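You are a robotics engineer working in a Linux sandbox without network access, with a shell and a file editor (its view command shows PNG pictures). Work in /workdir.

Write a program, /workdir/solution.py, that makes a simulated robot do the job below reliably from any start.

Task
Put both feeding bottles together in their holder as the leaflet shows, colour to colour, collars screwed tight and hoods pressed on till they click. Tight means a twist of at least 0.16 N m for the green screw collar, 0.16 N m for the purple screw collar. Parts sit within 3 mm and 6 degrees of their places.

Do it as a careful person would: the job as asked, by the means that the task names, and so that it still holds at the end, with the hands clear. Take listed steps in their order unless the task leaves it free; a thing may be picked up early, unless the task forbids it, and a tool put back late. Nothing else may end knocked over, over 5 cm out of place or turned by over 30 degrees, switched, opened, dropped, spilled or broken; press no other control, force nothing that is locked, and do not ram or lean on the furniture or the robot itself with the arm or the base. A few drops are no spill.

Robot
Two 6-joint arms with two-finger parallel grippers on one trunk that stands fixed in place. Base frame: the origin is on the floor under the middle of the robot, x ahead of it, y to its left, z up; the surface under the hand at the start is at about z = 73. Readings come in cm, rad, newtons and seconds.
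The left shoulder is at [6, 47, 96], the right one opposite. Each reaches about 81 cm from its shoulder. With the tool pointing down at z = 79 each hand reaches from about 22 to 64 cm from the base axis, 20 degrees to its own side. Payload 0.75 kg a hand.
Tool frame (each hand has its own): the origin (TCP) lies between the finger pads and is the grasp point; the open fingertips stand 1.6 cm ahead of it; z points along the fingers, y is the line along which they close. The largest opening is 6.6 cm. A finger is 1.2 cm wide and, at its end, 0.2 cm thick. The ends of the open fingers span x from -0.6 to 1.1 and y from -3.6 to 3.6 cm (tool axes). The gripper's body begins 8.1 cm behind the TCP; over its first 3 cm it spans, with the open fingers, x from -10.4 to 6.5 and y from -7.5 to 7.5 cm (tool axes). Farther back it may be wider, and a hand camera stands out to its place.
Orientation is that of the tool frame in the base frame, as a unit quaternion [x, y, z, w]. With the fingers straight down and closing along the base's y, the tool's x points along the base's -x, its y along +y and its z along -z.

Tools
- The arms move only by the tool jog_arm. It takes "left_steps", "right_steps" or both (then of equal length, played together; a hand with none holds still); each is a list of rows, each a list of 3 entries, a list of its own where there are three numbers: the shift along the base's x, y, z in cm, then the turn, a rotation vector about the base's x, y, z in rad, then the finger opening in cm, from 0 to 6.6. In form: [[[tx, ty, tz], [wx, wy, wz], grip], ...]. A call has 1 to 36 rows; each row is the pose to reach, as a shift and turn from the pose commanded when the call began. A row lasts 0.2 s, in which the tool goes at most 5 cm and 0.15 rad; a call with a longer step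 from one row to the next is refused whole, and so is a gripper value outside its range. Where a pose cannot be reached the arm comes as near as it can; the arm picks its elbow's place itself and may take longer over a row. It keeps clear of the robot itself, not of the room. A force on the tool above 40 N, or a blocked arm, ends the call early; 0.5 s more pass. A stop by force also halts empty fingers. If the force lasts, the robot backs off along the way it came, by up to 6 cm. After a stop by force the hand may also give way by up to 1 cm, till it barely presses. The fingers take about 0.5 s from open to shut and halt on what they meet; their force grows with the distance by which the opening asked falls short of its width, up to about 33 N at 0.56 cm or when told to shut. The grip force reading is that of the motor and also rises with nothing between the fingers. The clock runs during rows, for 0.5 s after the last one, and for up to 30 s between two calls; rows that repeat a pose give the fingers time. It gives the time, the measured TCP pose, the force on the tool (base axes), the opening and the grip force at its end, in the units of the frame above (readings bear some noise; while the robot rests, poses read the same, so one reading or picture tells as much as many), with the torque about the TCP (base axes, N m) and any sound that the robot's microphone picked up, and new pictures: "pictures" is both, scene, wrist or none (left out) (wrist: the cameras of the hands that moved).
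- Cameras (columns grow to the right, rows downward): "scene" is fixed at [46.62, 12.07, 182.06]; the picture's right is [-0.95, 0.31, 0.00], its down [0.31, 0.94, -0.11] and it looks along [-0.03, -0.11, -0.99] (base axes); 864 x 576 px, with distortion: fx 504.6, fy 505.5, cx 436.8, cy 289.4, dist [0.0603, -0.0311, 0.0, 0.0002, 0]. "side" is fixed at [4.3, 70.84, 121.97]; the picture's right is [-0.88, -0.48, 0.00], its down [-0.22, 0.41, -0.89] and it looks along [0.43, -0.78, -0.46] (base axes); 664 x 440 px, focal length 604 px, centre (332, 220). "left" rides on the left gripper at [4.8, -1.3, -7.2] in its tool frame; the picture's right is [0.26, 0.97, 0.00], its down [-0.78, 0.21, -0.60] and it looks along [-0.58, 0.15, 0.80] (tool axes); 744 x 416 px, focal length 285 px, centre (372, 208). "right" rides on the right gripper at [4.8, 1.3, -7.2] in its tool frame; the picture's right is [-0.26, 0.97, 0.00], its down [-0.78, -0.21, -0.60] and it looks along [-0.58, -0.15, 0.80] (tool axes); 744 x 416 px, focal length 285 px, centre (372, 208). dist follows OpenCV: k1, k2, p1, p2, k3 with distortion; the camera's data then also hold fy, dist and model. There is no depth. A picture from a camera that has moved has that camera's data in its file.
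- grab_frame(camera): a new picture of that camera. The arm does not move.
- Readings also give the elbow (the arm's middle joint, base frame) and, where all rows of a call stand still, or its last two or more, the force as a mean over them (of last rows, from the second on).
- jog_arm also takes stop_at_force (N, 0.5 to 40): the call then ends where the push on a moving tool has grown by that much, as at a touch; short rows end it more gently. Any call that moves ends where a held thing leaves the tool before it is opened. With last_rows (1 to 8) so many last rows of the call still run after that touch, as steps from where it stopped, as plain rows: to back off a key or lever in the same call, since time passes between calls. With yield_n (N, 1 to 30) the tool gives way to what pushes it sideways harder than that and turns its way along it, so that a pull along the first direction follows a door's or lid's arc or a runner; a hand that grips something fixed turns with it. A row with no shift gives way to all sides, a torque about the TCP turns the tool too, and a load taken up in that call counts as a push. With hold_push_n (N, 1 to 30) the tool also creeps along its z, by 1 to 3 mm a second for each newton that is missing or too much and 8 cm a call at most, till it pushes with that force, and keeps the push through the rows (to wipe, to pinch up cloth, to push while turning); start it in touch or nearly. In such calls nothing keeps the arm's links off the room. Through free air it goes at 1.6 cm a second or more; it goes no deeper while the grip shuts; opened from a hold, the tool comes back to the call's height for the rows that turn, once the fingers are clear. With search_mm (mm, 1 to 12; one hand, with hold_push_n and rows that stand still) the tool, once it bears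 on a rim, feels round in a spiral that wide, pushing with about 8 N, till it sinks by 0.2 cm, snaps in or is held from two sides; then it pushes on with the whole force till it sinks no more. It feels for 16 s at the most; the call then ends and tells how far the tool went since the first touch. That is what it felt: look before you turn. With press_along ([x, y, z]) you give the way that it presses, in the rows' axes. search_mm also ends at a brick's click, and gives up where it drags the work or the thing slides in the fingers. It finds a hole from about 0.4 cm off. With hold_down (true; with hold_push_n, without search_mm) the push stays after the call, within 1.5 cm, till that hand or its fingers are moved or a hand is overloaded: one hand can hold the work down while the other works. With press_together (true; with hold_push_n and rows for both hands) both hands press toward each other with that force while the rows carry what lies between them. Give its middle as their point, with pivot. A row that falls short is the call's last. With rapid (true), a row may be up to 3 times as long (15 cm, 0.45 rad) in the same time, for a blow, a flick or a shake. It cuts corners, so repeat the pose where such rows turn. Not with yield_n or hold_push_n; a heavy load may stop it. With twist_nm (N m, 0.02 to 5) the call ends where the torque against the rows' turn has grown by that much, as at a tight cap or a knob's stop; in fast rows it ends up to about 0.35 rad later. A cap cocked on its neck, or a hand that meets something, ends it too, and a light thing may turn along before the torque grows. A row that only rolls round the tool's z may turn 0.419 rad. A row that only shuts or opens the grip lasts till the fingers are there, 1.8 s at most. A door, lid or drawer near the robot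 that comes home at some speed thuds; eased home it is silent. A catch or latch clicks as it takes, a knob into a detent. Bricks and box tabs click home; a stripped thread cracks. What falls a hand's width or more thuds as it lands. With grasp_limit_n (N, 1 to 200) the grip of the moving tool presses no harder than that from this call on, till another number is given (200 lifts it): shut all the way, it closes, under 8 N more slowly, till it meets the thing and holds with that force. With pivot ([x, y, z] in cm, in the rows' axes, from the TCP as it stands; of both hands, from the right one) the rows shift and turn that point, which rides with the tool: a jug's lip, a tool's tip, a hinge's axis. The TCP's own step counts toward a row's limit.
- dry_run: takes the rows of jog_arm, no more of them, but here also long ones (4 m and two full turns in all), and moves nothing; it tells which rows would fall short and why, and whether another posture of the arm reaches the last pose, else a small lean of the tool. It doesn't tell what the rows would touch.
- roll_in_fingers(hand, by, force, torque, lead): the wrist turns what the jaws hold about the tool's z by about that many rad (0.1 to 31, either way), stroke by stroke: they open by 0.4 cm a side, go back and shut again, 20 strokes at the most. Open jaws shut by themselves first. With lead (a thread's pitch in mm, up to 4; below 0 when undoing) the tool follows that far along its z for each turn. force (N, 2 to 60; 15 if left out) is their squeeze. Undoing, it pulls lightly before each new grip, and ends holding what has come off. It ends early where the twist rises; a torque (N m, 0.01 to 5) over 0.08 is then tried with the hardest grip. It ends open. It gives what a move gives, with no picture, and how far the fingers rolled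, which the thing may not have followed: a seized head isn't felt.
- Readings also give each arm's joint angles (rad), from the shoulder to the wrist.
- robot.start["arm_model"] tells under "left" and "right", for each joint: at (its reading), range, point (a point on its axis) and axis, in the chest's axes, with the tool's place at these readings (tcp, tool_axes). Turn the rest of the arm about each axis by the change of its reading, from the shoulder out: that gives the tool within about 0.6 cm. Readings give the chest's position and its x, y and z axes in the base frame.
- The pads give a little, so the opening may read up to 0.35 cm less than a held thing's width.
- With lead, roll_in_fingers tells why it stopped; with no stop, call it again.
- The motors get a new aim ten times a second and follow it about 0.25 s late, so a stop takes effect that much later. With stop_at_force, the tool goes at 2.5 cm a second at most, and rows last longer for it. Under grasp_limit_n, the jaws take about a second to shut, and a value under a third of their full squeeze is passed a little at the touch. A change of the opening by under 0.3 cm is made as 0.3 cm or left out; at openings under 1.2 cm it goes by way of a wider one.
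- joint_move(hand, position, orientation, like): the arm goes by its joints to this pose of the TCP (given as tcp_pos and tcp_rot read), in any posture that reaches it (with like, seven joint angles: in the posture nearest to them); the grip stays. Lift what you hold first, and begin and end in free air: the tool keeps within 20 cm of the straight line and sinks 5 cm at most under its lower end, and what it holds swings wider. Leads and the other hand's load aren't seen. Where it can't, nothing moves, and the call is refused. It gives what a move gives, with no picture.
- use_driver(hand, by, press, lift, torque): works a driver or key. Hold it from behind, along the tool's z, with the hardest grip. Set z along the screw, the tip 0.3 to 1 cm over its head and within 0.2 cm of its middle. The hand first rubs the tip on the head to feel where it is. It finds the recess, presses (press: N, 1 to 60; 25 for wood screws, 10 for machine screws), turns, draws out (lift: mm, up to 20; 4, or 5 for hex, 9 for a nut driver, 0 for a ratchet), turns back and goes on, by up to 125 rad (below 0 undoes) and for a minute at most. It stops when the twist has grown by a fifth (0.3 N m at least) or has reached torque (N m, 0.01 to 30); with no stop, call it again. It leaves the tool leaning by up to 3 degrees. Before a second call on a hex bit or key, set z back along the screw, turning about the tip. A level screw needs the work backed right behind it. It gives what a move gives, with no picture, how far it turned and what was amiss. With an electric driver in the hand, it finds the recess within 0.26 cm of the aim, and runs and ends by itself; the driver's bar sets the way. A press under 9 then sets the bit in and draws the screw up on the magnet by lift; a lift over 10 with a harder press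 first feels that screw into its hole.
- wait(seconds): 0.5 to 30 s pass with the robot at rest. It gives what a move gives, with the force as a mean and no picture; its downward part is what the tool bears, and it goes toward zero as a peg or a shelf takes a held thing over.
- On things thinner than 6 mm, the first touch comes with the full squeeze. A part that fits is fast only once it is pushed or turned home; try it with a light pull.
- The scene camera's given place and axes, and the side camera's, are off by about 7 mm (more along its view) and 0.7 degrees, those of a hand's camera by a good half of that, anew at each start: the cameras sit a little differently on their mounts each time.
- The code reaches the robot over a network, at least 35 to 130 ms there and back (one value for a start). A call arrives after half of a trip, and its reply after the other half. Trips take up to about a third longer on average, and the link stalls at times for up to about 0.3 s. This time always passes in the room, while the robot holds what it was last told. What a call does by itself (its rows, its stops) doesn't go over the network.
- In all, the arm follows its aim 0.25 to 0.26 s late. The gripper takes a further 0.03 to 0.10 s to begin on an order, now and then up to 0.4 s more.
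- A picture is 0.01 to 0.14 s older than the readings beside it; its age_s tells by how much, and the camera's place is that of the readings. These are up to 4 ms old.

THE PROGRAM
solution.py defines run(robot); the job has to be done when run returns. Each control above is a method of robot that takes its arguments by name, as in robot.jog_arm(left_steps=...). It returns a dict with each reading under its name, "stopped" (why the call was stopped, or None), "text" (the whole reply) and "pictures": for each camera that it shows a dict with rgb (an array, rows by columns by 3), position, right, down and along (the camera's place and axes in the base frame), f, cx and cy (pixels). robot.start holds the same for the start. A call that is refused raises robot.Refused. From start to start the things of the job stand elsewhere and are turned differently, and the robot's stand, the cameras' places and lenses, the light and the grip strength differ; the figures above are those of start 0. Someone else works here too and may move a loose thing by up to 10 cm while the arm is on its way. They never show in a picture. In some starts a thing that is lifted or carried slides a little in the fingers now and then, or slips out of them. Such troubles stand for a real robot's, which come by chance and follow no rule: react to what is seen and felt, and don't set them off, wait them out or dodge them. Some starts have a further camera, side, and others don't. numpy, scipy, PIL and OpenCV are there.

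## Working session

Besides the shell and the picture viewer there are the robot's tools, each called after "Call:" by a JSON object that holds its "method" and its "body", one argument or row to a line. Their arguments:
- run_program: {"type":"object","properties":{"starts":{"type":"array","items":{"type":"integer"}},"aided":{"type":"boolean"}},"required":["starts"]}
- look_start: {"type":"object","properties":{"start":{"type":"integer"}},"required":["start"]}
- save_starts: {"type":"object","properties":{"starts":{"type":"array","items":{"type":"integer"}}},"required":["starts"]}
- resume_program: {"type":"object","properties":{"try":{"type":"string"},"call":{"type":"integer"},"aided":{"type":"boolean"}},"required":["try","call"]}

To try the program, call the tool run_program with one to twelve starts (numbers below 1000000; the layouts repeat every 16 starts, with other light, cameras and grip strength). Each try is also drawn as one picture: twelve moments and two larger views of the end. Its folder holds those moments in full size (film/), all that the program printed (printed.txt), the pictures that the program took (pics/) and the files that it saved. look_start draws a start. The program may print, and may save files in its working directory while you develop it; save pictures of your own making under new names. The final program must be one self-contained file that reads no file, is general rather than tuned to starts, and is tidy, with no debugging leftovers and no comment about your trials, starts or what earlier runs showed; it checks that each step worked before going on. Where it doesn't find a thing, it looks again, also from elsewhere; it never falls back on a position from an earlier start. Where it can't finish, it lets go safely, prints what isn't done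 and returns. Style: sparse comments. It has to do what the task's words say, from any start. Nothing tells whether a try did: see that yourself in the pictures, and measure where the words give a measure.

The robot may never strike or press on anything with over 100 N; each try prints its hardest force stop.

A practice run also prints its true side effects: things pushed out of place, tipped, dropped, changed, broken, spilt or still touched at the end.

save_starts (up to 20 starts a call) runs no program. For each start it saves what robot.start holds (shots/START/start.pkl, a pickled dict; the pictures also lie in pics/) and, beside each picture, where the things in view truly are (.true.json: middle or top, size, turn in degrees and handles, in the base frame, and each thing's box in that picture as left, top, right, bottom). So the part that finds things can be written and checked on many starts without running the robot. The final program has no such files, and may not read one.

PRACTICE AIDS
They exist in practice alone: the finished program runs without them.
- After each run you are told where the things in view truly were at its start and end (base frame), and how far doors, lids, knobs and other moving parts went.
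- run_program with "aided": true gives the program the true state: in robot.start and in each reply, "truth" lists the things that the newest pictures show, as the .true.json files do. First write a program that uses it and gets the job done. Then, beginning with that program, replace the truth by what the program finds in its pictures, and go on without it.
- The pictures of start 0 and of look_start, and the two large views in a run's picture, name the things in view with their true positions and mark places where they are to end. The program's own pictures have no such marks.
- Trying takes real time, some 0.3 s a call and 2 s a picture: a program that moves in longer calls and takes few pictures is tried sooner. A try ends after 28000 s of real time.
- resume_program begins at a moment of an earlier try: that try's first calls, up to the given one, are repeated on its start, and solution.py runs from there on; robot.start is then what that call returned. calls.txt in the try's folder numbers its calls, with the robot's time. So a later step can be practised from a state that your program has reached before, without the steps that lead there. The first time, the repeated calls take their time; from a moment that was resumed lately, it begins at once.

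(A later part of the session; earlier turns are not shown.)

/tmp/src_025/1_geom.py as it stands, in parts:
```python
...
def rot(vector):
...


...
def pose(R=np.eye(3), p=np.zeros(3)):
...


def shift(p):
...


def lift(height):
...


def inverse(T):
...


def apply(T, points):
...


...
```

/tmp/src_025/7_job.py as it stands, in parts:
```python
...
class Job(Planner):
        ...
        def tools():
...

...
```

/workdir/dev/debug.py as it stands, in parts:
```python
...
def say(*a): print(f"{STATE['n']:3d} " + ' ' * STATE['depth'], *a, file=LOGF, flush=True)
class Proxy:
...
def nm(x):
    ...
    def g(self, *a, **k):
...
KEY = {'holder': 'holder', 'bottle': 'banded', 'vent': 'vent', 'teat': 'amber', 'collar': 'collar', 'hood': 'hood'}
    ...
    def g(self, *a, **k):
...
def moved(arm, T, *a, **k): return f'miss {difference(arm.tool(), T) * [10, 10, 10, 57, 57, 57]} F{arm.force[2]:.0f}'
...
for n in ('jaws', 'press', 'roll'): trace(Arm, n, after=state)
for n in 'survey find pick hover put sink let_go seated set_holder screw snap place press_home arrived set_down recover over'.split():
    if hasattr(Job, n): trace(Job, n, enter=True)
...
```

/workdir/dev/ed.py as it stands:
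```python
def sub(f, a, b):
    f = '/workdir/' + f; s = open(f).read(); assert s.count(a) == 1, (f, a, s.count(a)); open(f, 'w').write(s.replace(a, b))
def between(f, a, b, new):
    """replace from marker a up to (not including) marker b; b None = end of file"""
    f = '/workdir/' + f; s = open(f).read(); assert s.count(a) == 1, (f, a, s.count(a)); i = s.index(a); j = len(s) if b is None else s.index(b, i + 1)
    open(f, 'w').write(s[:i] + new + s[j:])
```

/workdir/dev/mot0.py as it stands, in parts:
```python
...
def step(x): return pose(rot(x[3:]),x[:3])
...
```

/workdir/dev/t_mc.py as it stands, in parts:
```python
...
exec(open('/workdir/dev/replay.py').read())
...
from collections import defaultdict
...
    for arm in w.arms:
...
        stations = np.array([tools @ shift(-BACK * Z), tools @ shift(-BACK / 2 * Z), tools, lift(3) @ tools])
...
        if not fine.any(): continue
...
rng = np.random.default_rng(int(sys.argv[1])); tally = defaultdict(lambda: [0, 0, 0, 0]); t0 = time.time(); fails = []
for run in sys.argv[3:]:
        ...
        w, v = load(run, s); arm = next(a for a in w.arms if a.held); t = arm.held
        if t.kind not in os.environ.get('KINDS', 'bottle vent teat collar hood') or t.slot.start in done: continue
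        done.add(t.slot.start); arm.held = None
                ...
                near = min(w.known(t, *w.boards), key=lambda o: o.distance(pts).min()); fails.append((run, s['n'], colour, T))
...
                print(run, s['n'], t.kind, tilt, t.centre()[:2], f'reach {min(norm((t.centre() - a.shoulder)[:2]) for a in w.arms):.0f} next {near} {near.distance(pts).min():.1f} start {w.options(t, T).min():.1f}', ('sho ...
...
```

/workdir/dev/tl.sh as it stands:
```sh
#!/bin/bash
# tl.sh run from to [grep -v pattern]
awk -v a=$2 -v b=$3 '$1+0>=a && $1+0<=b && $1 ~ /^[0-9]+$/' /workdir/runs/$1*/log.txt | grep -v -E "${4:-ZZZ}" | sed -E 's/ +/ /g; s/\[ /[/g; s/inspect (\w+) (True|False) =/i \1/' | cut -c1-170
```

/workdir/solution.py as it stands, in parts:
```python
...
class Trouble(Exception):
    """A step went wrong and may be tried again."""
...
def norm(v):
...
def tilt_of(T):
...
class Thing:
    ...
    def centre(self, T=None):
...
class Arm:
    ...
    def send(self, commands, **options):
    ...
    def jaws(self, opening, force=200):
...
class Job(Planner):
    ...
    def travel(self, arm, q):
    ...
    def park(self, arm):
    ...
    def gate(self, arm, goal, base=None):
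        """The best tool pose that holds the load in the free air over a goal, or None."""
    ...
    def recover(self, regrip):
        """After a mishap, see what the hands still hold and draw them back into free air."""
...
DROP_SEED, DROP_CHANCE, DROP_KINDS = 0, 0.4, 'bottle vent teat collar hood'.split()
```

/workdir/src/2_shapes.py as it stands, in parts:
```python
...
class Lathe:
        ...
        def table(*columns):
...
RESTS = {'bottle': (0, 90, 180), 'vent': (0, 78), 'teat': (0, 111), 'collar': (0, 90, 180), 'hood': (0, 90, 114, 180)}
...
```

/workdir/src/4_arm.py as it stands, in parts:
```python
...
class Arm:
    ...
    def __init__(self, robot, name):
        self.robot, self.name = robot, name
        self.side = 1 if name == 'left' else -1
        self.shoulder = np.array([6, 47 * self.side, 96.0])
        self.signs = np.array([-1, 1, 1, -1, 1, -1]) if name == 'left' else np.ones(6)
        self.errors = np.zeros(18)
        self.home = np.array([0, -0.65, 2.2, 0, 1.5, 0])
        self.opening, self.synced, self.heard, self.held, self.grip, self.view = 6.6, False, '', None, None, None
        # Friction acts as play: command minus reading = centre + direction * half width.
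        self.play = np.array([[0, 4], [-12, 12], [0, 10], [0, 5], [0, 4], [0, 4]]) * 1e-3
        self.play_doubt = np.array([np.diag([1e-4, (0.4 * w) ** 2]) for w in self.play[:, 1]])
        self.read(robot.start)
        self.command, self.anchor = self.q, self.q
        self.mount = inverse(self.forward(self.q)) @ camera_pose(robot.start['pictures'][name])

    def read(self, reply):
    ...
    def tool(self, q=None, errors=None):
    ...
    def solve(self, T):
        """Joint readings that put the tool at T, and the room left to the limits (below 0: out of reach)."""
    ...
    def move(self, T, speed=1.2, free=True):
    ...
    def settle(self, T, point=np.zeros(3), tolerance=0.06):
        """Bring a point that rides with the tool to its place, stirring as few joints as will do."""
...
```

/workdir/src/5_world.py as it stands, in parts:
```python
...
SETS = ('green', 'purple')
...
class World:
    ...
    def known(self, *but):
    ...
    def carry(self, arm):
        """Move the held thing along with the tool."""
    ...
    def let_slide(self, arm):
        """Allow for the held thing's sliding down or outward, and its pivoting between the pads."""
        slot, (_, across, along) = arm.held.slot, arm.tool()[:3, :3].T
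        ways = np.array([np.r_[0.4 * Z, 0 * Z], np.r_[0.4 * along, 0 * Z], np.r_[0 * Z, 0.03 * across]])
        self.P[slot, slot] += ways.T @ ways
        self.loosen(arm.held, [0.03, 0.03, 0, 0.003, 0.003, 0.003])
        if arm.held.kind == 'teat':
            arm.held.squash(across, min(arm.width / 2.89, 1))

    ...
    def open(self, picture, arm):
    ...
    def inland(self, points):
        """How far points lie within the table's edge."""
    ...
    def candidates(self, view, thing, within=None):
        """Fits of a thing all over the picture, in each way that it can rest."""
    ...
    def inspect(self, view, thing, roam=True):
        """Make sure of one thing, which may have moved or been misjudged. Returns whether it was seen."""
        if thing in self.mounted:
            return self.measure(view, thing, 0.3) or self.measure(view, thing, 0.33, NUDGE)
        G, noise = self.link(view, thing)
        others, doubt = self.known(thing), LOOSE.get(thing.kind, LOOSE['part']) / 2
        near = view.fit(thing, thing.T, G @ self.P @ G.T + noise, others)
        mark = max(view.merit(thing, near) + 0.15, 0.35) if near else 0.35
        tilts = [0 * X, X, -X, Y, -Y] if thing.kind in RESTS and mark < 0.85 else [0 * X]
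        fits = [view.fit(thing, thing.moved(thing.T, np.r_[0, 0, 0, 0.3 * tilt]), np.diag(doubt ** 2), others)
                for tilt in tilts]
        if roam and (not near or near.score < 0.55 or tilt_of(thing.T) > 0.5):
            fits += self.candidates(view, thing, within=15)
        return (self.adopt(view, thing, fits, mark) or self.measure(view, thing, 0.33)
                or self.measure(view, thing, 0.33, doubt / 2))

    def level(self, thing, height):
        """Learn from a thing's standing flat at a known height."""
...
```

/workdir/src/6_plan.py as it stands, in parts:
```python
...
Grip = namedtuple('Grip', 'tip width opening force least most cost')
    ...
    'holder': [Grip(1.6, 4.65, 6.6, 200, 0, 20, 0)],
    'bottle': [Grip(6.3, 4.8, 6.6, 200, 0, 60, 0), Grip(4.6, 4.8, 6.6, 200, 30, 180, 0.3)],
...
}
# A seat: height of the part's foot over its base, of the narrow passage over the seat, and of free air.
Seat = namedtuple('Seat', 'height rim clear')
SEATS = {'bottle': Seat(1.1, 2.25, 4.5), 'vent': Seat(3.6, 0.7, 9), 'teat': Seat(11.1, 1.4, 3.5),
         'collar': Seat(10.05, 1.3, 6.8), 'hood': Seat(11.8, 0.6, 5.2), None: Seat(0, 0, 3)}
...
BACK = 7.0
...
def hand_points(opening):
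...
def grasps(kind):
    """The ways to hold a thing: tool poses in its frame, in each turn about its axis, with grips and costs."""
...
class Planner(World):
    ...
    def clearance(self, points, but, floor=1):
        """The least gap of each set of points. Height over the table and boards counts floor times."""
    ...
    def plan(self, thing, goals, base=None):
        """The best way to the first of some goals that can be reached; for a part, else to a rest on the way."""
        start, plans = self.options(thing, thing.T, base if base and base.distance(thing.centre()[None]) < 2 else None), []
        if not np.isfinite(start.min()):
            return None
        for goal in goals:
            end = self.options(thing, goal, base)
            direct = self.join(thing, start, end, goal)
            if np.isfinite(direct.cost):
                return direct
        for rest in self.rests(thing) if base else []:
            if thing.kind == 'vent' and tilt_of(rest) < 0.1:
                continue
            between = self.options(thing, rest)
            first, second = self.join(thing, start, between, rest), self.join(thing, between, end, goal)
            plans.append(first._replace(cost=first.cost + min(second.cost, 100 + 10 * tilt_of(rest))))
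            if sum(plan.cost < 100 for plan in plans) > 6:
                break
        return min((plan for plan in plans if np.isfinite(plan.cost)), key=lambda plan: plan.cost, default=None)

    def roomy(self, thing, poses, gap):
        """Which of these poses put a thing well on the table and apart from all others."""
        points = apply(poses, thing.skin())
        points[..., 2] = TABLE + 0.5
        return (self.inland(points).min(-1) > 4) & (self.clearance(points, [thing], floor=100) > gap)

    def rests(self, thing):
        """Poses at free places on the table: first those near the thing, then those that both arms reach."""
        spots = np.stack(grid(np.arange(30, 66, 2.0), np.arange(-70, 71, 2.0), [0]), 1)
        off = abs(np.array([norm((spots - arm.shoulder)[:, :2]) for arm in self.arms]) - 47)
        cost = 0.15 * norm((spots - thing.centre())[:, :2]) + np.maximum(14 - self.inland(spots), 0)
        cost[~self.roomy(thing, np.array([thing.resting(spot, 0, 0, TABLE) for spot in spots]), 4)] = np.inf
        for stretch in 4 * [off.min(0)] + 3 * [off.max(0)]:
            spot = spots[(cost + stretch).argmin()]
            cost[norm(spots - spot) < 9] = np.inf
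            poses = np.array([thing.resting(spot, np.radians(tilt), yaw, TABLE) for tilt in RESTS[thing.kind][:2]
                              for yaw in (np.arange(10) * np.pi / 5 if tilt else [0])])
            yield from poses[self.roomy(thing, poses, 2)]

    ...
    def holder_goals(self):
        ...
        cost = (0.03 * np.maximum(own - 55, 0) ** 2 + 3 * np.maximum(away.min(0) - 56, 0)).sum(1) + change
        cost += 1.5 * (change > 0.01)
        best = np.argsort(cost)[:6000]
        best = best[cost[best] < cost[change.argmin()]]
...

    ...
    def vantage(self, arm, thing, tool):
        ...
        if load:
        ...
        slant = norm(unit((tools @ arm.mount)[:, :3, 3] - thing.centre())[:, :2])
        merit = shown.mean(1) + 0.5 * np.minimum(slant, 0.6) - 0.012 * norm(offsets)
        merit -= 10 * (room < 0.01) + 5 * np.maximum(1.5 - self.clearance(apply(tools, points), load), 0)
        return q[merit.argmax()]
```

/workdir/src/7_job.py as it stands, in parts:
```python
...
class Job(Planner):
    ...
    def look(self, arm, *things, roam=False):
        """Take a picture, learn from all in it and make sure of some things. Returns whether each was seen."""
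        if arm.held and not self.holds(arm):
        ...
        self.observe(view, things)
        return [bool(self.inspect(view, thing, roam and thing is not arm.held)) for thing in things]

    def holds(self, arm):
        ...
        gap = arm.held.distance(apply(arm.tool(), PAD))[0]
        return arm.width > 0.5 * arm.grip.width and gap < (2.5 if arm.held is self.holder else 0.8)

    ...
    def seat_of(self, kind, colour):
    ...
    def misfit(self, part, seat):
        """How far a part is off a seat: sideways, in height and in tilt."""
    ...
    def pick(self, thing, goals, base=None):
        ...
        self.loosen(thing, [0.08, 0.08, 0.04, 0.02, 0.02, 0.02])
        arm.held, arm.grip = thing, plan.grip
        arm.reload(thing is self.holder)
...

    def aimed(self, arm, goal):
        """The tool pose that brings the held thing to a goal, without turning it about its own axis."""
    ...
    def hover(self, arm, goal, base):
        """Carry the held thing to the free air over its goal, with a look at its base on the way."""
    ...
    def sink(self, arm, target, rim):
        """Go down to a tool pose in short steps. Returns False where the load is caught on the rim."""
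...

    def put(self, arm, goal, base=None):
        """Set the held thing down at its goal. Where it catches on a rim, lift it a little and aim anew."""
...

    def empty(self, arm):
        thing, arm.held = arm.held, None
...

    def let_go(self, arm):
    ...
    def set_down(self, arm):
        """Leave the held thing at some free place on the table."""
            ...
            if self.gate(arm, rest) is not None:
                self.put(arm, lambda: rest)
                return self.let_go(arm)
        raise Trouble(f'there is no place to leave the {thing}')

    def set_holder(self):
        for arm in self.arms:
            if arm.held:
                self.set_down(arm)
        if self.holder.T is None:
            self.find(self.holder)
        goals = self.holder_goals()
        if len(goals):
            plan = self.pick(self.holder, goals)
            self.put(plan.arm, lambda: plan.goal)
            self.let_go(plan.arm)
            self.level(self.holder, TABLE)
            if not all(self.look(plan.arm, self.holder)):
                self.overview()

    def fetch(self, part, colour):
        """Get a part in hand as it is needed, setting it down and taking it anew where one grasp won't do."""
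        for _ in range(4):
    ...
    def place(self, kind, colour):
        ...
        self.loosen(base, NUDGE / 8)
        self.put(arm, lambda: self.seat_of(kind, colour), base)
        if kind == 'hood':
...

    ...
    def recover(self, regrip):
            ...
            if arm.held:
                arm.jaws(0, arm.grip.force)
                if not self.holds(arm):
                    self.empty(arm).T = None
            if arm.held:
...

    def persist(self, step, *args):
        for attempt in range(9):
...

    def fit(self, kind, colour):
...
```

```bash
cd /workdir; PYTHONPATH=dev python3 - <<'E'
from ed import *
between('src/6_plan.py', "    'bottle': [Grip", "}\n# A seat", '''    'bottle': [Grip(6.3, 4.8, 6.6, 200, 0, 60, 0), Grip(4.6, 4.8, 6.6, 200, 30, 180, 0.3)],
    'vent': [Grip(7.8, 1.1, 4.8, 20, 0, 60, 0), Grip(7.8, 1.1, 2.4, 20, 0, 85, 2), Grip(4.0, 0.75, 2.0, 20, 55, 125, 5)],
    'teat': [Grip(0.55, 2.65, 5.0, 2, 0, 130, 0), Grip(0.55, 2.65, 3.6, 2, 0, 130, 2), Grip(2.4, 1.05, 2.2, 2, 0, 180, 8)],
    'collar': [Grip(0.35, 4.85, 6.6, 200, 0, 180, 0), Grip(0.75, 4.85, 5.8, 200, 0, 180, 2)],
    'hood': [Grip(0.4, 4.8, 6.6, 200, 0, 180, 0), Grip(0.7, 4.8, 5.8, 200, 0, 180, 2)],
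''')
s = open('dev/t_mc.py').read()
s = s.replace("extra = getattr(w, 'shove', None)", "extra = getattr(w, 'shove', None); why(w, t)")
s = s.replace("rng = np.random", '''def why(w, t):
    poses, grips, costs = grasps(t.kind); tools = t.T @ poses; best = (-9, '')
    for arm in w.arms:
      for opening in {g.opening for g in grips}:
        stations = np.array([tools @ shift(-BACK * Z), tools @ shift(-BACK / 2 * Z), tools, lift(3) @ tools])
        fine = (arm.solve(stations)[1].min(0) > 0.02) & (tools[..., 2, 2] < 0) & np.array([g.opening == opening for g in grips])[:, None]
        if not fine.any(): continue
        pts = apply(stations[:, fine], hand_points(opening)); g = w.clearance(pts, [t], 8).min(0); k = g.argmax()
        gaps = {str(o): w.clearance(pts[:, k], [x for x in w.things if x is not o], 8).min() for o in w.known(t)}; gaps = {'table': w.clearance(pts[:, k], w.things, 8).min(), **gaps}
        best = max(best, (round(g[k], 2), min(gaps, key=gaps.get)))
    print('best gap %.2f %s' % best, end=' | ')
rng = np.random''')
s = s.replace("if t.kind == 'holder' or", "if t.kind not in os.environ.get('KINDS', 'bottle vent teat collar hood') or").replace("import gc, time", "import gc, time, os")
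open('dev/t_mc.py', 'w').write(s)
E
(KINDS="vent teat collar hood" timeout 560 python3 dev/t_mc.py 0 6 030_start7 030_start10 030_start11 > /tmp/m1.txt 2>&1 &  KINDS="vent teat collar hood" timeout 560 python3 dev/t_mc.py 1 6 030_start12 030_start13 030_start14 > /tmp/m2.txt 2>&1; wait); cut -c1-400 /tmp/m1.txt /tmp/m2.txt | sed 's/030_start//'
```

```text
best gap -0.36 green bottle | 7 307 collar 90 [32.2  -2.42] reach 52 next white holder 0.6 start inf 
best gap -0.24 green bottle | 10 259 teat 111 [ 28.08 -10.  ] reach 43 next white holder 2.1 start inf 
best gap -0.12 table | 10 291 teat 111 [ 25.83 -16.73] reach 36 next white holder 9.8 start inf 
{('collar', 0): [9, 0, 0, 0], ('collar', 90): [15, 2, 0, 1], ('collar', 180): [0, 9, 0, 0], ('hood', 0): [9, 0, 0, 0], ('hood', 90): [13, 1, 0, 0], ('hood', 114): [4, 2, 0, 0], ('hood', 180): [0, 7, 0, 0], ('teat', 0): [11, 0, 0, 0], ('teat', 111): [10, 13, 0, 2], ('vent', 78): [34, 2, 0, 0]} 119.44166207313538
[105  36   0   3]
best gap -2.11 table | 12 281 teat 111 [50.9   1.53] reach 64 next white holder 3.3 start inf 
best gap 0.04 green bottle | 13 168 vent 78 [36.23  7.06] reach 50 next white holder 0.3 start inf 
best gap -0.30 purple bottle | 13 245 teat 111 [32.08 -0.58] reach 53 next white holder 1.1 start inf 
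best gap 0.09 purple collar | 13 285 teat 111 [ 51.16 -37.6 ] reach 46 next purple collar 1.2 start inf 
best gap -0.27 green bottle | 13 521 hood 114 [30.98  2.8 ] reach 51 next white holder 2.5 start inf 
best gap -9.00  | 14 294 collar 0 [59.78 -1.82] reach 70 next white leaflet 6.9 start inf 
best gap -0.86 green bottle | 14 548 hood 114 [30.94 -5.33] reach 49 next white holder 0.5 start inf 
{('collar', 0): [5, 0, 0, 1], ('collar', 90): [19, 3, 0, 0], ('collar', 180): [0, 8, 0, 0], ('hood', 0): [8, 0, 0, 0], ('hood', 90): [12, 0, 0, 0], ('hood', 114): [4, 1, 0, 2], ('hood', 180): [0, 9, 0, 0], ('teat', 0): [17, 0, 0, 0], ('teat', 111): [9, 7, 0, 3], ('vent', 78): [33, 2, 0, 1]} 102.67942476272583
[107  30   0   7]
```

```bash
cd /workdir; PYTHONPATH=dev python3 - <<'E'
from ed import *
sub('src/5_world.py', "min(arm.width / 2.89, 1)", "min(arm.width / (1.09 * arm.grip.width), 1)")
E
cat > dev/trainer.py <<'E'

# ---- drop trainer (dev only)
RNG = None; COUNT = {}
_hover = Job.hover
def hover_(self, arm, goal, base):
    global RNG
    if RNG is None: RNG = np.random.default_rng(int(abs(sum(self.robot.start['left_tcp_pos'])) * 100) + DROP_SEED)
    t = arm.held
    if base and COUNT.get(t, 0) < DROPS.get(t.kind, 0):
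        COUNT[t] = COUNT.get(t, 0) + 1; h = RNG.choice(HEIGHTS); STATE['start'] = STATE['n']
        rests = [r for r in self.rests(t) if tilt_of(r) < 0.1 and self.gate(arm, lift(h - 3) @ r) is not None]
        if rests:
            r = max(rests, key=lambda r: min(self.inland(r[:3, 3]), 24) + min(self.clearance(r[None, :3, 3] + 0.5 * Z, [t], 100), 10))
            self.travel(arm, arm.solve(self.gate(arm, lift(h - 3) @ r))[0]); self.carry(arm); p = t.centre()
            arm.opening = min(6.6, arm.width + 1.5); arm.send([arm.command] * 3); arm.jaws(0); self.park(arm); self.robot.grab_frame(camera='scene')
            c = [x for x in STATE['truth'] if KEY[t.kind] in x['name'] and (t.colour not in SETS or t.colour in x['name']) and not any(o.kind == t.kind and norm((o.centre() - x['centre'])[:2]) < 2.5 for o in self.known(t)) and x['centre'][2] < 81]
            x = min(c, key=lambda x: norm((x['centre'] - p)[:2]), default=None)
            say('INJECT drop', nm(t), 'h', h, p[:2], x and f"went {norm((x['centre'] - p)[:2]):.1f} tilt {x['tilt']} z {x['centre'][2]}")
            raise Trouble('injected drop')
    return _hover(self, arm, goal, base)
Job.hover = hover_
def persist_(self, step, *args):
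    attempt = 0; STATE['start'] = STATE['n']; first = True
    while attempt < 5 and STATE['n'] - STATE['start'] < 200:
        try:
            if not first: self.recover(regrip=attempt % 3 == 0)
            return step(*args)
        except (Trouble, self.robot.Refused) as trouble:
            failure, first = trouble, False; attempt = 1 if 'injected' in str(trouble) else attempt + 1
    raise Trouble(failure)
Job.persist = persist_
E
cat > dev/build_trainer.sh <<'E'
#!/bin/bash
# build_trainer.sh seed "dict(teat=3)" "[3,7,16]"
cd /workdir; cat src/[0-9]*.py dev/debug.py dev/trainer.py > solution.py
echo "DROP_SEED, DROPS, HEIGHTS = $1, $2, $3" >> solution.py
python3 -m py_compile solution.py && rm -rf __pycache__ && wc -l solution.py
E
chmod +x dev/build_trainer.sh; dev/build_trainer.sh 0 "dict(bottle=1, vent=1, teat=3, collar=2, hood=2)" "[3,7,7,15]"
```

```text
1740 solution.py
```

Call:
{"method": "run_program", "body": {
  "starts": [7,13,21],
  "aided": true
}}

```text
start 7: the program ran to its end; ended at 529 s after 378 calls; force stops 0; side effects: none; picture: runs/032_start7/film.png
truly, at the start (base frame, cm): twin bottle holder middle [50.6, -10.2, 74.8], turned -92.0 degrees; green banded bottle middle [58.1, 13.3, 79.2], turned -92.0 degrees; blue vent tube middle [38.4, 30.7, 77.4], turned 96.0 degrees; amber teat middle [54.3, 20.8, 75.8], turned 8.0 degrees; purple banded bottle middle [54.7, -49.2, 79.2], turned 85.0 degrees; blue vent tube middle [55.6, -31.4, 78.2], turned 40.0 degrees; amber teat middle [33.5, -26.5, 75.0], turned 142.0 degrees; green screw collar middle [37.1, 14.1, 74.8], turned -14.0 degrees; green teat hood middle [52.0, 31.1, 75.1], turned -134.0 degrees; purple screw collar middle [65.9, -45.6, 74.3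], turned -141.0 degrees; purple teat hood middle [34.4, -37.1, 75.1], turned -41.0 degrees; purple bottle board middle [49.5, -41.0, 74.9], turned -90.0 degrees; green bottle board middle [49.3, 15.1, 74.9], turned -94.0 degrees
truly, at the end (base frame, cm): twin bottle holder middle [43.1, -4.5, 74.8], turned -101.0 degrees; green banded bottle middle [52.1, 41.4, 78.4], turned 80.0 degrees; blue vent tube middle [38.4, 30.7, 77.4], turned 96.0 degrees; amber teat middle [54.4, 20.9, 75.8], turned 8.0 degrees; purple banded bottle middle [54.7, -49.2, 79.2], turned 85.0 degrees; blue vent tube middle [55.6, -31.4, 78.2], turned 40.0 degrees; amber teat middle [33.5, -26.5, 75.0], turned 142.0 degrees; green screw collar middle [37.1, 14.2, 74.8], turned -13.0 degrees; green teat hood middle [52.0, 31.1, 75.1], turned -134.0 degrees; purple screw collar middle [65.9, -45.6, 74.3], turned -141.0 degrees; purple teat hood middle [34.4, -37.1, 75.1], turned -41.0 degrees; purple bottle board middle [49.5, -41.0, 74.9], turned -90.0 degrees
Stopped because the green bottle does not go into its place. Not done: bottle of the green bottle, bottle of the purple bottle, vent of the green bottle, vent of the purple bottle, teat of the green bottle, teat of the purple bottle, collar of the green bottle, collar of the purple bottle, hood of the green bottle, hood of the purple bottle

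start 13: the program ran to its end; ended at 1303 s after 763 calls; force stops 1, the hardest at 44 N; side effects: fb purple teat is still touched; picture: runs/032_start13/film.png
truly, at the start (base frame, cm): twin bottle holder middle [49.5, -4.4, 74.8], turned -114.0 degrees; green banded bottle middle [57.5, 36.7, 78.4], turned -176.0 degrees; blue vent tube middle [57.4, 24.0, 78.2], turned -141.0 degrees; amber teat middle [38.9, 15.2, 75.8], turned 121.0 degrees; purple banded bottle middle [61.5, -38.3, 79.2], turned 151.0 degrees; blue vent tube middle [34.5, -28.6, 77.4], turned 149.0 degrees; amber teat middle [61.9, -49.7, 75.0], turned -4.0 degrees; green screw collar middle [49.9, 28.2, 75.1], turned -52.0 degrees; green teat hood middle [39.0, 33.2, 75.6], turned -145.0 degrees; purple screw collar middle [55.1, -33.2, 75.1], turned 104.0 degrees; purple teat hood middle [34.1, -38.3, 75.1], turned 67.0 degrees; purple bottle board middle [55.2, -31.9, 74.9], turned -120.0 degrees; green bottle board middle [48.5, 22.0, 74.9], turned -90.0 degrees
truly, at the end (base frame, cm): twin bottle holder middle [40.7, 0.2, 74.8], turned -103.0 degrees; green banded bottle middle [41.7, 4.9, 79.5], turned 107.0 degrees; blue vent tube middle [41.7, 4.9, 82.1], turned -170.0 degrees; amber teat middle [41.6, 4.9, 87.2], turned 113.0 degrees; purple banded bottle middle [39.5, -4.5, 79.5], turned -129.0 degrees; blue vent tube middle [39.5, -4.5, 82.1], turned 153.0 degrees; amber teat middle [23.0, -47.4, 101.2], turned -5.0 degrees; green screw collar middle [49.9, 28.2, 75.1], turned -52.0 degrees; green teat hood middle [39.0, 33.2, 75.6], turned -145.0 degrees; purple screw collar middle [55.1, -33.2, 75.1], turned 104.0 degrees; purple teat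 hood middle [34.1, -38.3, 75.1], turned 67.0 degrees
Stopped because there is no way to take the amber teat. Not done: teat of the purple bottle, collar of the green bottle, collar of the purple bottle, hood of the green bottle, hood of the purple bottle

start 21: the program ran to its end; ended at 1221 s after 675 calls; force stops 0; side effects: fb green teat on the floor; picture: runs/032_start21/film.png
truly, at the start (base frame, cm): twin bottle holder middle [53.1, -10.4, 74.8], turned 118.0 degrees; green banded bottle middle [59.9, 23.7, 79.2], turned -141.0 degrees; blue vent tube middle [56.8, 32.7, 77.4], turned 110.0 degrees; amber teat middle [50.1, 30.8, 75.8], turned 162.0 degrees; purple banded bottle middle [61.0, -44.9, 79.2], turned 136.0 degrees; blue vent tube middle [39.4, -25.9, 77.4], turned 104.0 degrees; amber teat middle [53.5, -30.7, 75.8], turned 96.0 degrees; green screw collar middle [46.1, 19.0, 75.1], turned 2.0 degrees; green teat hood middle [63.6, 33.7, 75.6], turned 81.0 degrees; purple screw collar middle [51.8, -45.3, 75.1], turned -70.0 degrees; purple teat hood middle [70.5, -39.9, 75.1], turned -157.0 degrees; purple bottle board middle [54.5, -36.0, 74.9], turned -90.0 degrees
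truly, at the end (base frame, cm): twin bottle holder middle [42.9, -10.4, 74.8], turned -92.0 degrees; green banded bottle middle [43.0, -5.7, 79.5], turned -142.0 degrees; blue vent tube middle [43.0, -5.8, 82.1], turned 123.0 degrees; amber teat middle [-71.8, 19.2, 1.2], turned -78.0 degrees; purple banded bottle middle [42.8, -15.2, 79.5], turned -100.0 degrees; blue vent tube middle [42.8, -15.2, 82.1], turned 103.0 degrees; amber teat middle [53.5, -30.7, 75.8], turned 96.0 degrees; green screw collar middle [46.1, 19.0, 75.1], turned 2.0 degrees; green teat hood middle [63.6, 33.7, 75.6], turned 81.0 degrees; purple screw collar middle [51.8, -45.3, 75.1], turned -70.0 degrees; purple teat hood middle [70.5, -39.9, 75.1], turned -157.0 degrees
Stopped because there is no way to take the amber teat. Not done: teat of the green bottle, teat of the purple bottle, collar of the green bottle, collar of the purple bottle, hood of the green bottle, hood of the purple bottle
```

```bash
cd /workdir; for s in 7 13 21; do echo == $s; grep -E "INJECT|TROUBLE|STOPPED|> find|> set_down| plan " runs/032_start$s/log.txt | grep -v injected | sed -E 's/ +/ /g; s/goal\[[^]]*\]//; s/plan [a-z]+ [a-z]+ = plan//' | awk '{k=$2 $3 $4 $5 $6} $2 ~ /^\(/ {k=$3 $4 $5 $6} k!=p{print} {p=k}' | cut -c1-75 | tr '\n' '|' | cut -c1-2300; echo; done
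```

```text
== 7
 34 plan whol None = plan(1.0 R tip1.6 lean10  tilt0) | 36 plan whol None = plan(0.7 R tip1.6 lean10  tilt0) | 57 (1.2 L tip6.3 lean15  tilt0) | 86 INJECT drop gbot h 3 [52.13 42.16] None|102 TROUBLE the green bottle is not seen over its place|116 > set_down L|138 (8.7 L tip4.6 lean65  tilt0) |250 TROUBLE the green bottle does not go into its place|368 > set_down L|

== 13
 34 plan whol None = plan(1.9 R tip1.6 lean11  tilt0) | 36 plan whol None = plan(1.4 R tip1.6 lean11  tilt0) | 62 (0.9 L tip6.3 lean5  tilt0) | 78 INJECT drop gbot h 3 [52.13 38.1 ] None| 87 TROUBLE the green bottle is not seen over its place|102 STOPPED stopped in row 7 (left hand): the force on the tool passed its |102 TROUBLE the left arm stopped: stopped in row 7 (left hand): the force o|104 > set_down L|119 (0.8 L tip6.3 lean5  tilt0) |161 (0.9 R tip6.3 lean5  tilt0) |179 INJECT drop pbot h 3 [ 51.47 -55.86] None|195 TROUBLE the purple bottle is not seen over its place|213 > set_down R|231 (5.0 R tip4.6 lean55  tilt0) |283 (0.9 L tip7.8 lean10  tilt0) |302 INJECT drop bven h 15 [52.41 37.73] went 0.6 tilt 0 z 77.4|307 (0.9 L tip7.8 lean10  tilt0) |346 (0.9 R tip7.8 lean5  tilt0) |379 INJECT drop bven h 7 [ 51.99 -56.09] went 1.3 tilt 1 z 77.4|384 (0.8 R tip7.8 lean5  tilt0) |433 (1.2 L tip0.55 lean10  tilt0) |452 INJECT drop atea h 7 [51.96 37.53] went 0.4 tilt 0 z 75.0|457 (0.9 L tip0.55 lean5  tilt0) |478 INJECT drop atea h 7 [52.12 38.01] went 0.6 tilt 0 z 75.0|483 (0.9 L tip0.55 lean5  tilt0) |505 INJECT drop atea h 15 [52.3 37.67] went 0.7 tilt 0 z 75.0|510 (0.9 L tip0.55 lean5  tilt0) |545 (0.9 R tip0.55 lean5  tilt0) |566 INJECT drop atea h 3 [ 51.73 -55.82] None|573 > find atea|638 TROUBLE there is no way to take the amber teat|643 (7.3 L tip0.55 lean30  tilt0) |645 > find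 atea|675 TROUBLE there is no way to take the amber teat|679 > find atea|762 TROUBLE there is no way to take the amber teat|

== 21
 34 plan whol None = plan(1.5 R tip1.6 lean10  tilt0) | 36 plan whol None = plan(1.3 R tip1.6 lean10  tilt0) | 70 (1.6 L tip6.3 lean25  tilt0) | 85 INJECT drop gbot h 7 [61.96 43.89] went 0.7 tilt 0 z 78.4| 90 (1.6 L tip6.3 lean25  tilt0) |168 (0.9 R tip6.3 lean5  tilt0) |191 INJECT drop pbot h 15 [ 46.11 -53.97] went 8.7 tilt 90 z 75.5|198 (9.5 R tip4.6 lean75  tilt0) |222 (0.7 R tip6.3 lean0  tilt0) |259 (1.9 L tip7.8 lean30  tilt0) |282 INJECT drop bven h 7 [61.8 42.19] went 0.8 tilt 0 z 77.4|287 (2.0 L tip7.8 lean30  tilt0) |330 (0.7 R tip7.8 lean0  tilt0) |348 INJECT drop bven h 7 [ 53.89 -20.09] went 1.0 tilt 0 z 77.4|353 (0.8 R tip7.8 lean5  tilt0) |396 (1.8 L tip0.55 lean25  tilt0) |398 > find atea|402 (3.4 L tip0.55 lean30  tilt0) |405 (1.7 L tip0.55 lean25  tilt0) |421 INJECT drop atea h 3 [61.65 41.94] None|426 (5.0 L tip0.55 lean25  tilt0) |428 > find atea|472 TROUBLE there is no way to take the amber teat|477 > find atea|482 (6.2 L tip0.55 lean25  tilt0) |484 > find atea|564 TROUBLE there is no way to take the amber teat|569 > find atea|570 (5.0 L tip0.55 lean25  tilt0) |572 > find atea|610 TROUBLE there is no way to take the amber teat|615 > find atea|616 (5.0 L tip0.55 lean25  tilt0) |618 > find atea|674 TROUBLE there is no way to take the amber teat|
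```

```bash
cd /workdir; dev/tl.sh 032_start7 138 185 "travel|pic|> sink" | sed -E 's/tw\[[^]]*\]//' | cut -c1-140 | head -64
```

```text
138 i gbot True 0.70/1.00  at [62.56 43.05 75.57] tilt 91.2 true [57.2, 42.8, 75.5] 90 err [-0.41 4.33 -0.37]
138 plan gbot whol = plan(8.7 L tip4.6 lean65 goal[44.28 0.81 74.1 ] tilt0) 
141 i gbot True 0.67/0.65  at [62.58 43.07 75.6 ] tilt 91.5 true [57.2, 42.8, 75.5] 90 err [-0.17 4.51 -0.41]
141 plan gbot whol = plan(8.5 L tip4.6 lean65 goal[44.28 0.81 74.1 ] tilt0) 
142 settle L = miss [-0.65 0.9 -0.6 0.52 -0.29 0.84] F1
143 move L = miss [1.69 2.51 1.84 -0.04 -0.55 0.17] F1
144 i gbot True 0.66/0.75  at [62.57 43.08 75.61] tilt 91.5 true [57.2, 42.8, 75.5] 90 err [-0.21 4.51 -0.26]
146 settle L 0.10 = miss [0.47 -0.08 -0.58 -0.62 0.57 -0.63] F2
147 move L = miss [3.06 -0.29 1.55 0.07 -0.19 0.14] F2
148 settle L 0.13 = miss [0.5 -0.96 -0.33 -0.31 0.58 0.54] F1
149 jaws L 0 200 = w4.9 at [56.37 43.13 76.02] F[-3. 0. 2.9] M[0.02 -0.03 -0.04] q5 2.31 lag 4
150 move L = miss [0.09 0.86 2.55 0.07 -0.18 0.13] F-3
151 i gbot True 0.71/0.69  at [62.55 43.19 78.86] tilt 91.5 true [57.2, 42.9, 78.7] 90 err [-0.44 4.35 0.14]
151 > put L whol
151 > hover L whol
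154 i whol True 0.64/0.52  at [43.42 -3.91 73. ] tilt 0.1 true [43.2, -4.2, 74.8] 0 err [2.23 2.93 -0.47]
154 i gbot True 0.35/0.52  at [35.06 9.47 78.67] tilt 0.6 true [35.0, 9.2, 84.1] 1 err [1.04 3.04 -0.34]
156 i whol at [43.42 -3.9 73. ] tilt 0.1 true [43.2, -4.2, 74.8] 0 err [2.23 2.96 -0.47]
156 i gbot True 0.41/0.51  at [44.06 0.95 78.21] tilt 0.2 true [43.9, 0.6, 83.6] 1 err [1.54 3.32 0.11]
158 settle L = miss [-0.86 0.3 -1.33 -0.13 0.3 0.24] F2
159 move L = miss [2.31 -1.13 0.81 -0.26 -0.54 -0.07] F1
160 i whol at [43.42 -3.9 73. ] tilt 0.1 true [43.2, -4.2, 74.8] 0 err [2.22 2.97 -0.46]
160 i gbot True 0.52/0.45  at [44.55 0.59 76.8 ] tilt 0.7 true [44.3, 0.2, 82.2] 1 err [1.88 4.06 0.02]
162 settle L 0.06 = miss [0.36 -0.04 0.25 0.53 0.29 -0.21] F1
163 move L = miss [-0.31 -0.34 -0.51 0.17 0.14 -0.29] F2
164 move L = miss [0.42 0.1 3.44 -0.19 0.25 -0.12] F5
165 move L = miss [1.07 1.09 7.06 -0.62 0.38 -0.01] F8
165 < sink L 2.25 = False 
166 move L = miss [0.64 0.84 0.4 -0.05 -0. 0.24] F-4
167 i whol at [43.42 -3.9 73. ] tilt 0.1 true [43.2, -4.2, 74.8] 0 err [2.22 2.96 -0.46]
167 i gbot True 0.47/0.48  at [44.3 0.79 76.8 ] tilt 0.0 true [44.1, 0.4, 82.2] 1 err [2.03 3.97 -0.01]
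167 settle L 0.06 = miss [0.13 -0.21 1.46 -0.02 -0.02 0. ] F-4
168 move L = miss [0.37 0.23 0.78 0.15 0.09 0.03] F2
169 move L = miss [0.55 0.1 3.17 -0.02 0.17 -0.17] F5
170 move L = miss [1.19 -0.11 7.5 -0.64 0.27 0. ] F9
170 < sink L 2.25 = False 
171 move L = miss [0.61 -0.56 0.68 -0.33 0.2 0.15] F-4
172 i whol at [43.42 -3.9 73. ] tilt 0.1 true [43.2, -4.3, 74.8] 0 err [2.21 3.95 -0.46]
172 i gbot True 0.41/0.46  at [44.29 0.61 76.84] tilt 0.4 true [44.1, 0.3, 82.2] 2 err [2.06 3.43 0.41]
174 settle L 0.06 = miss [0.07 0.26 -0.29 0.22 -0.1 -0.29] F-3
175 move L = miss [-0.79 0.32 -1.03 0.28 0.4 -0.14] F3
176 move L = miss [0.64 0.86 2.17 -0.14 0.41 0.06] F4
177 move L = miss [1.32 0.8 -0.24 0.1 0.3 0.24] F1
178 move L = miss [0.69 0.65 -0.56 0.14 0.09 0.13] F1
179 move L = miss [0.59 0.39 -0.61 0.15 0.03 0.2 ] F3
180 move L = miss [1.11 0.27 0.81 0.2 0.08 0.17] F3
180 < sink L 2.25 = True 
181 i whol 0.48/0.18  at [43.42 -3.91 73. ] tilt 0.1 true [43.2, -4.3, 74.8] 0 err [2.2 3.95 -0.45]
181 i gbot 0.64/0.21  at [44.33 0.74 74.2 ] tilt 0.2 true [44.2, 0.4, 79.6] 1 err [1.46 3.31 0.01]
181 misfit gbot = (0.10 0.10 0.00) 
182 move L = miss [0.44 -0.57 0.02 0.09 -0.18 0.13] F-4
183 i whol at [43.42 -3.91 73.01] tilt 0.1 true [43.2, -4.3, 74.8] 0 err [2.18 3.93 -0.45]
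183 i gbot True 0.44/0.47  at [44.3 0.63 76.77] tilt 0.2 true [44.1, 0.3, 82.1] 1 err [1.9 3.46 0.68]
184 settle L 0.06 = miss [-0.31 0.07 -1.02 0.29 -0.19 -0.21] F-2
185 move L = miss [-0.41 -0.23 -0.73 0.08 0.06 -0.04] F1
```

```bash
cd /workdir
PYTHONPATH=dev python3 - <<'E'
from ed import *
J='src/7_job.py'
sub(J, '''        """Take a picture, learn from all in it and make sure of some things. Returns whether each was seen."""''',
       '''        """Take a picture, learn from all in it and tell whether some things are there (None: hidden)."""''')
sub(J, "return [bool(self.inspect(view, thing, roam and thing is not arm.held)) for thing in things]", "return [self.inspect(view, thing, roam) for thing in things]")
sub(J, "return arm.width > 0.5 * arm.grip.width and gap <", "return arm.width > 0.4 and gap <")
between(J, "    def put(self", "    def empty(", '''    def insert(self, arm, goal, base):
        """Lower the held part into its place. Where it catches on a rim, lift it a little and aim anew."""
        self.hover(arm, goal, base)
        part, seat = arm.held, SEATS[arm.held.kind]
        self.look(arm, base, part)
        arm.settle(lift(seat.clear) @ self.aimed(arm, goal()), tolerance=0.2)
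        for _ in range(10):
            arm.move(lift(seat.rim + 0.3) @ self.aimed(arm, goal()), speed=0.5)
            if self.look(arm, base, part)[1] is False:
                raise Trouble(f'the {part} is not seen over its place')
            target, foot = self.aimed(arm, goal()), (inverse(arm.tool()) @ part.T)[:3, 3]
            arm.settle(lift(seat.rim + 0.3) @ target, foot)
            if self.sink(arm, target, seat.rim) and self.look(arm, base, part)[1] is not False:
                aside, above, tilt = self.misfit(part, goal())
                if aside < 0.35 and above < 0.45 and tilt < 0.12:
                    return
        raise Trouble(f'the {part} does not go into its place')

    def lay(self, arm, rest):
        """Leave the held thing on the table. Where it does not show in the hand, feel for the table."""
        self.hover(arm, lambda: rest, None)
        doubt = 0 if all(self.look(arm, arm.held)) else 2.7
        target = self.aimed(arm, rest)
        arm.move(lift(doubt + 0.3) @ target, speed=0.5)
        arm.settle(lift(doubt + 0.3) @ target, tolerance=0.2)
        self.sink(arm, target, doubt)
        self.let_go(arm)

''')
sub(J, '''                self.put(arm, lambda: rest)
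                return self.let_go(arm)
''', '''                return self.lay(arm, rest)
''')
sub(J, '''            self.put(plan.arm, lambda: plan.goal)
            self.let_go(plan.arm)
            self.level(''', '''            self.lay(plan.arm, plan.goal)
            self.level(''')
sub(J, '''            self.put(plan.arm, lambda: plan.goal)
            self.let_go(plan.arm)
''', '''            self.lay(plan.arm, plan.goal)
''')
sub(J, "self.put(arm, lambda: self.seat_of(kind, colour), base)", "self.insert(arm, lambda: self.seat_of(kind, colour), base)")
between(J, "            if arm.held:\n                arm.jaws(0, arm.grip.force)", "    def persist(", '''            if arm.held:
                arm.jaws(0, arm.grip.force)
                if arm.width < 0.4:
                    self.empty(arm).T = None
            if arm.held:
                arm.move(lift(4 if arm.tool()[2, 3] < 95 else 0) @ arm.tool())
                if not self.holds(arm):
                    self.recentre(arm)
                if regrip or abs(arm.width - arm.grip.width) > 0.4:
                    self.set_down(arm)
            elif self.clearance(apply(arm.tool(), hand_points(arm.width)), []) < 3:
                arm.jaws(6.6)
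                arm.move(arm.tool() @ shift(-BACK * Z))

''')
sub(J, "self.recentre(arm)", "arm.held.T = arm.tool() @ inverse(arm.grasp)")
sub(J, "arm.held, arm.grip = thing, plan.grip", "arm.held, arm.grip, arm.grasp = thing, plan.grip, plan.grasp")
sub('src/4_arm.py', "        self.opening, self.synced, self.heard, self.held, self.grip, self.view = 6.6, False, '', None, None, None\n",
    "        self.opening, self.synced, self.heard = 6.6, False, ''\n        self.held = self.grip = self.grasp = self.view = None\n")
W='src/5_world.py'
between(W, "        tilts = [0 * X, X", "        return (self.adopt", '''        changes, held = np.zeros((1, 6)), any(thing is arm.held for arm in self.arms)
        if thing.kind in RESTS and mark < 0.85:
            changes = np.r_[changes, 0.3 * np.eye(6)[3:5], -0.3 * np.eye(6)[3:5]]
        if held and mark < 0.6:
            changes = np.r_[changes, np.outer(np.arange(-4, 0, 0.7), np.eye(6)[2])]
        fits = [view.fit(thing, thing.moved(thing.T, change), np.diag(doubt ** 2), others) for change in changes]
        if roam and not held and (not near or near.score < 0.55 or tilt_of(thing.T) > 0.5):
            fits += self.candidates(view, thing, within=15)
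''')
P='src/6_plan.py'
sub(P, '''            if thing.kind == 'vent' and tilt_of(rest) < 0.1:
                continue
''', '')
sub(P, "        cost += 1.5 * (change > 0.01)\n", "        cost += 1.5 * (change > 0.01) + 0.15 * self.exposed(rings).sum(1)\n")
sub(P, "np.maximum(14 - self.inland(spots), 0)", "self.exposed(spots)")
sub(P, "    def roomy(self", '''    def exposed(self, points):
        """How much too near points are to the table's edge for a thing that falls there."""
        return np.maximum(16 - self.inland(points), 0)

    def roomy(self''')
sub(P, "- 0.012 * norm(offsets)\n", "- 0.012 * norm(offsets)\n        merit -= 0.02 * len(load) * self.exposed(tools[:, :3, 3])\n")
sub('dev/debug.py', "hover put sink", "hover insert lay sink")
E
dev/build_trainer.sh 1 "dict(bottle=1, vent=1, teat=2, collar=2, hood=2)" "[3,7,15]"
python3 - <<'E'
s=open('/workdir/dev/trainer.py').read()
s=s.replace("""            self.travel(arm, arm.solve(self.gate(arm, lift(h - 3) @ r))[0]); self.carry(arm); p = t.centre()
""","""            self.travel(arm, arm.solve(self.gate(arm, lift(h - 3) @ r))[0])
            if h > 4:
                T = arm.tool()
                for _ in range(20):
                    a = RNG.uniform(0, 6.3); U = shift(T[:3, 3]) @ pose(rot(RNG.uniform(0.4, 1.0) * np.array([np.cos(a), np.sin(a), 0]))) @ shift(-T[:3, 3]) @ T
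                    q, room = arm.solve(U)
                    if room > 0.05 and self.clearance(apply(U, hand_points(6.6)), [t]) > 2 and abs(q - arm.q).max() < 1.5: self.travel(arm, q); break
            self.carry(arm); p = t.centre()
""").replace("arm.jaws(0); self.park(arm); self.robot.grab_frame(camera='scene')","arm.jaws(0, arm.grip.force)\n            if arm.width > 0.4: say('INJECT caught', nm(t), arm.width); raise Trouble('injected drop')\n            self.travel(arm, arm.solve(lift(5) @ arm.tool())[0]); self.park(arm); self.robot.grab_frame(camera='scene')")
open('/workdir/dev/trainer.py','w').write(s)
E
dev/build_trainer.sh 1 "dict(bottle=1, vent=1, teat=2, collar=2, hood=2)" "[3,8,8,14]"
cat > dev/ev.sh <<'E'
#!/bin/bash
# ev.sh RUN : drops, plans and troubles of each try
for d in /workdir/runs/$1*; do echo "== ${d##*/}"; grep -E "INJECT|TROUBLE|STOPPED|> find|> set_down| plan |Error|END" $d/log.txt | grep -v -E "injected|torque grew|plan whol" | sed -E 's/ +/ /g; s/goal\[[^]]*\] //; s/plan [a-z]+ [a-z]+ = plan//; s/INJECT //; s/TROUBLE /!/; s/the //g; s/\[[^]]*\] //' | awk '{k=$2 $3 $4 $5 $6} $2 ~ /^\(/ {k=$3 $4 $6; if ($2 ~ /^\([01]\./) next} k!=p{print} {p=k}' | cut -c1-60 | tr -d '\n' | tr -s ' ' | cut -c1-${2:-1500}; echo; done
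E
chmod +x dev/ev.sh
```

```text
1754 solution.py
1763 solution.py
```

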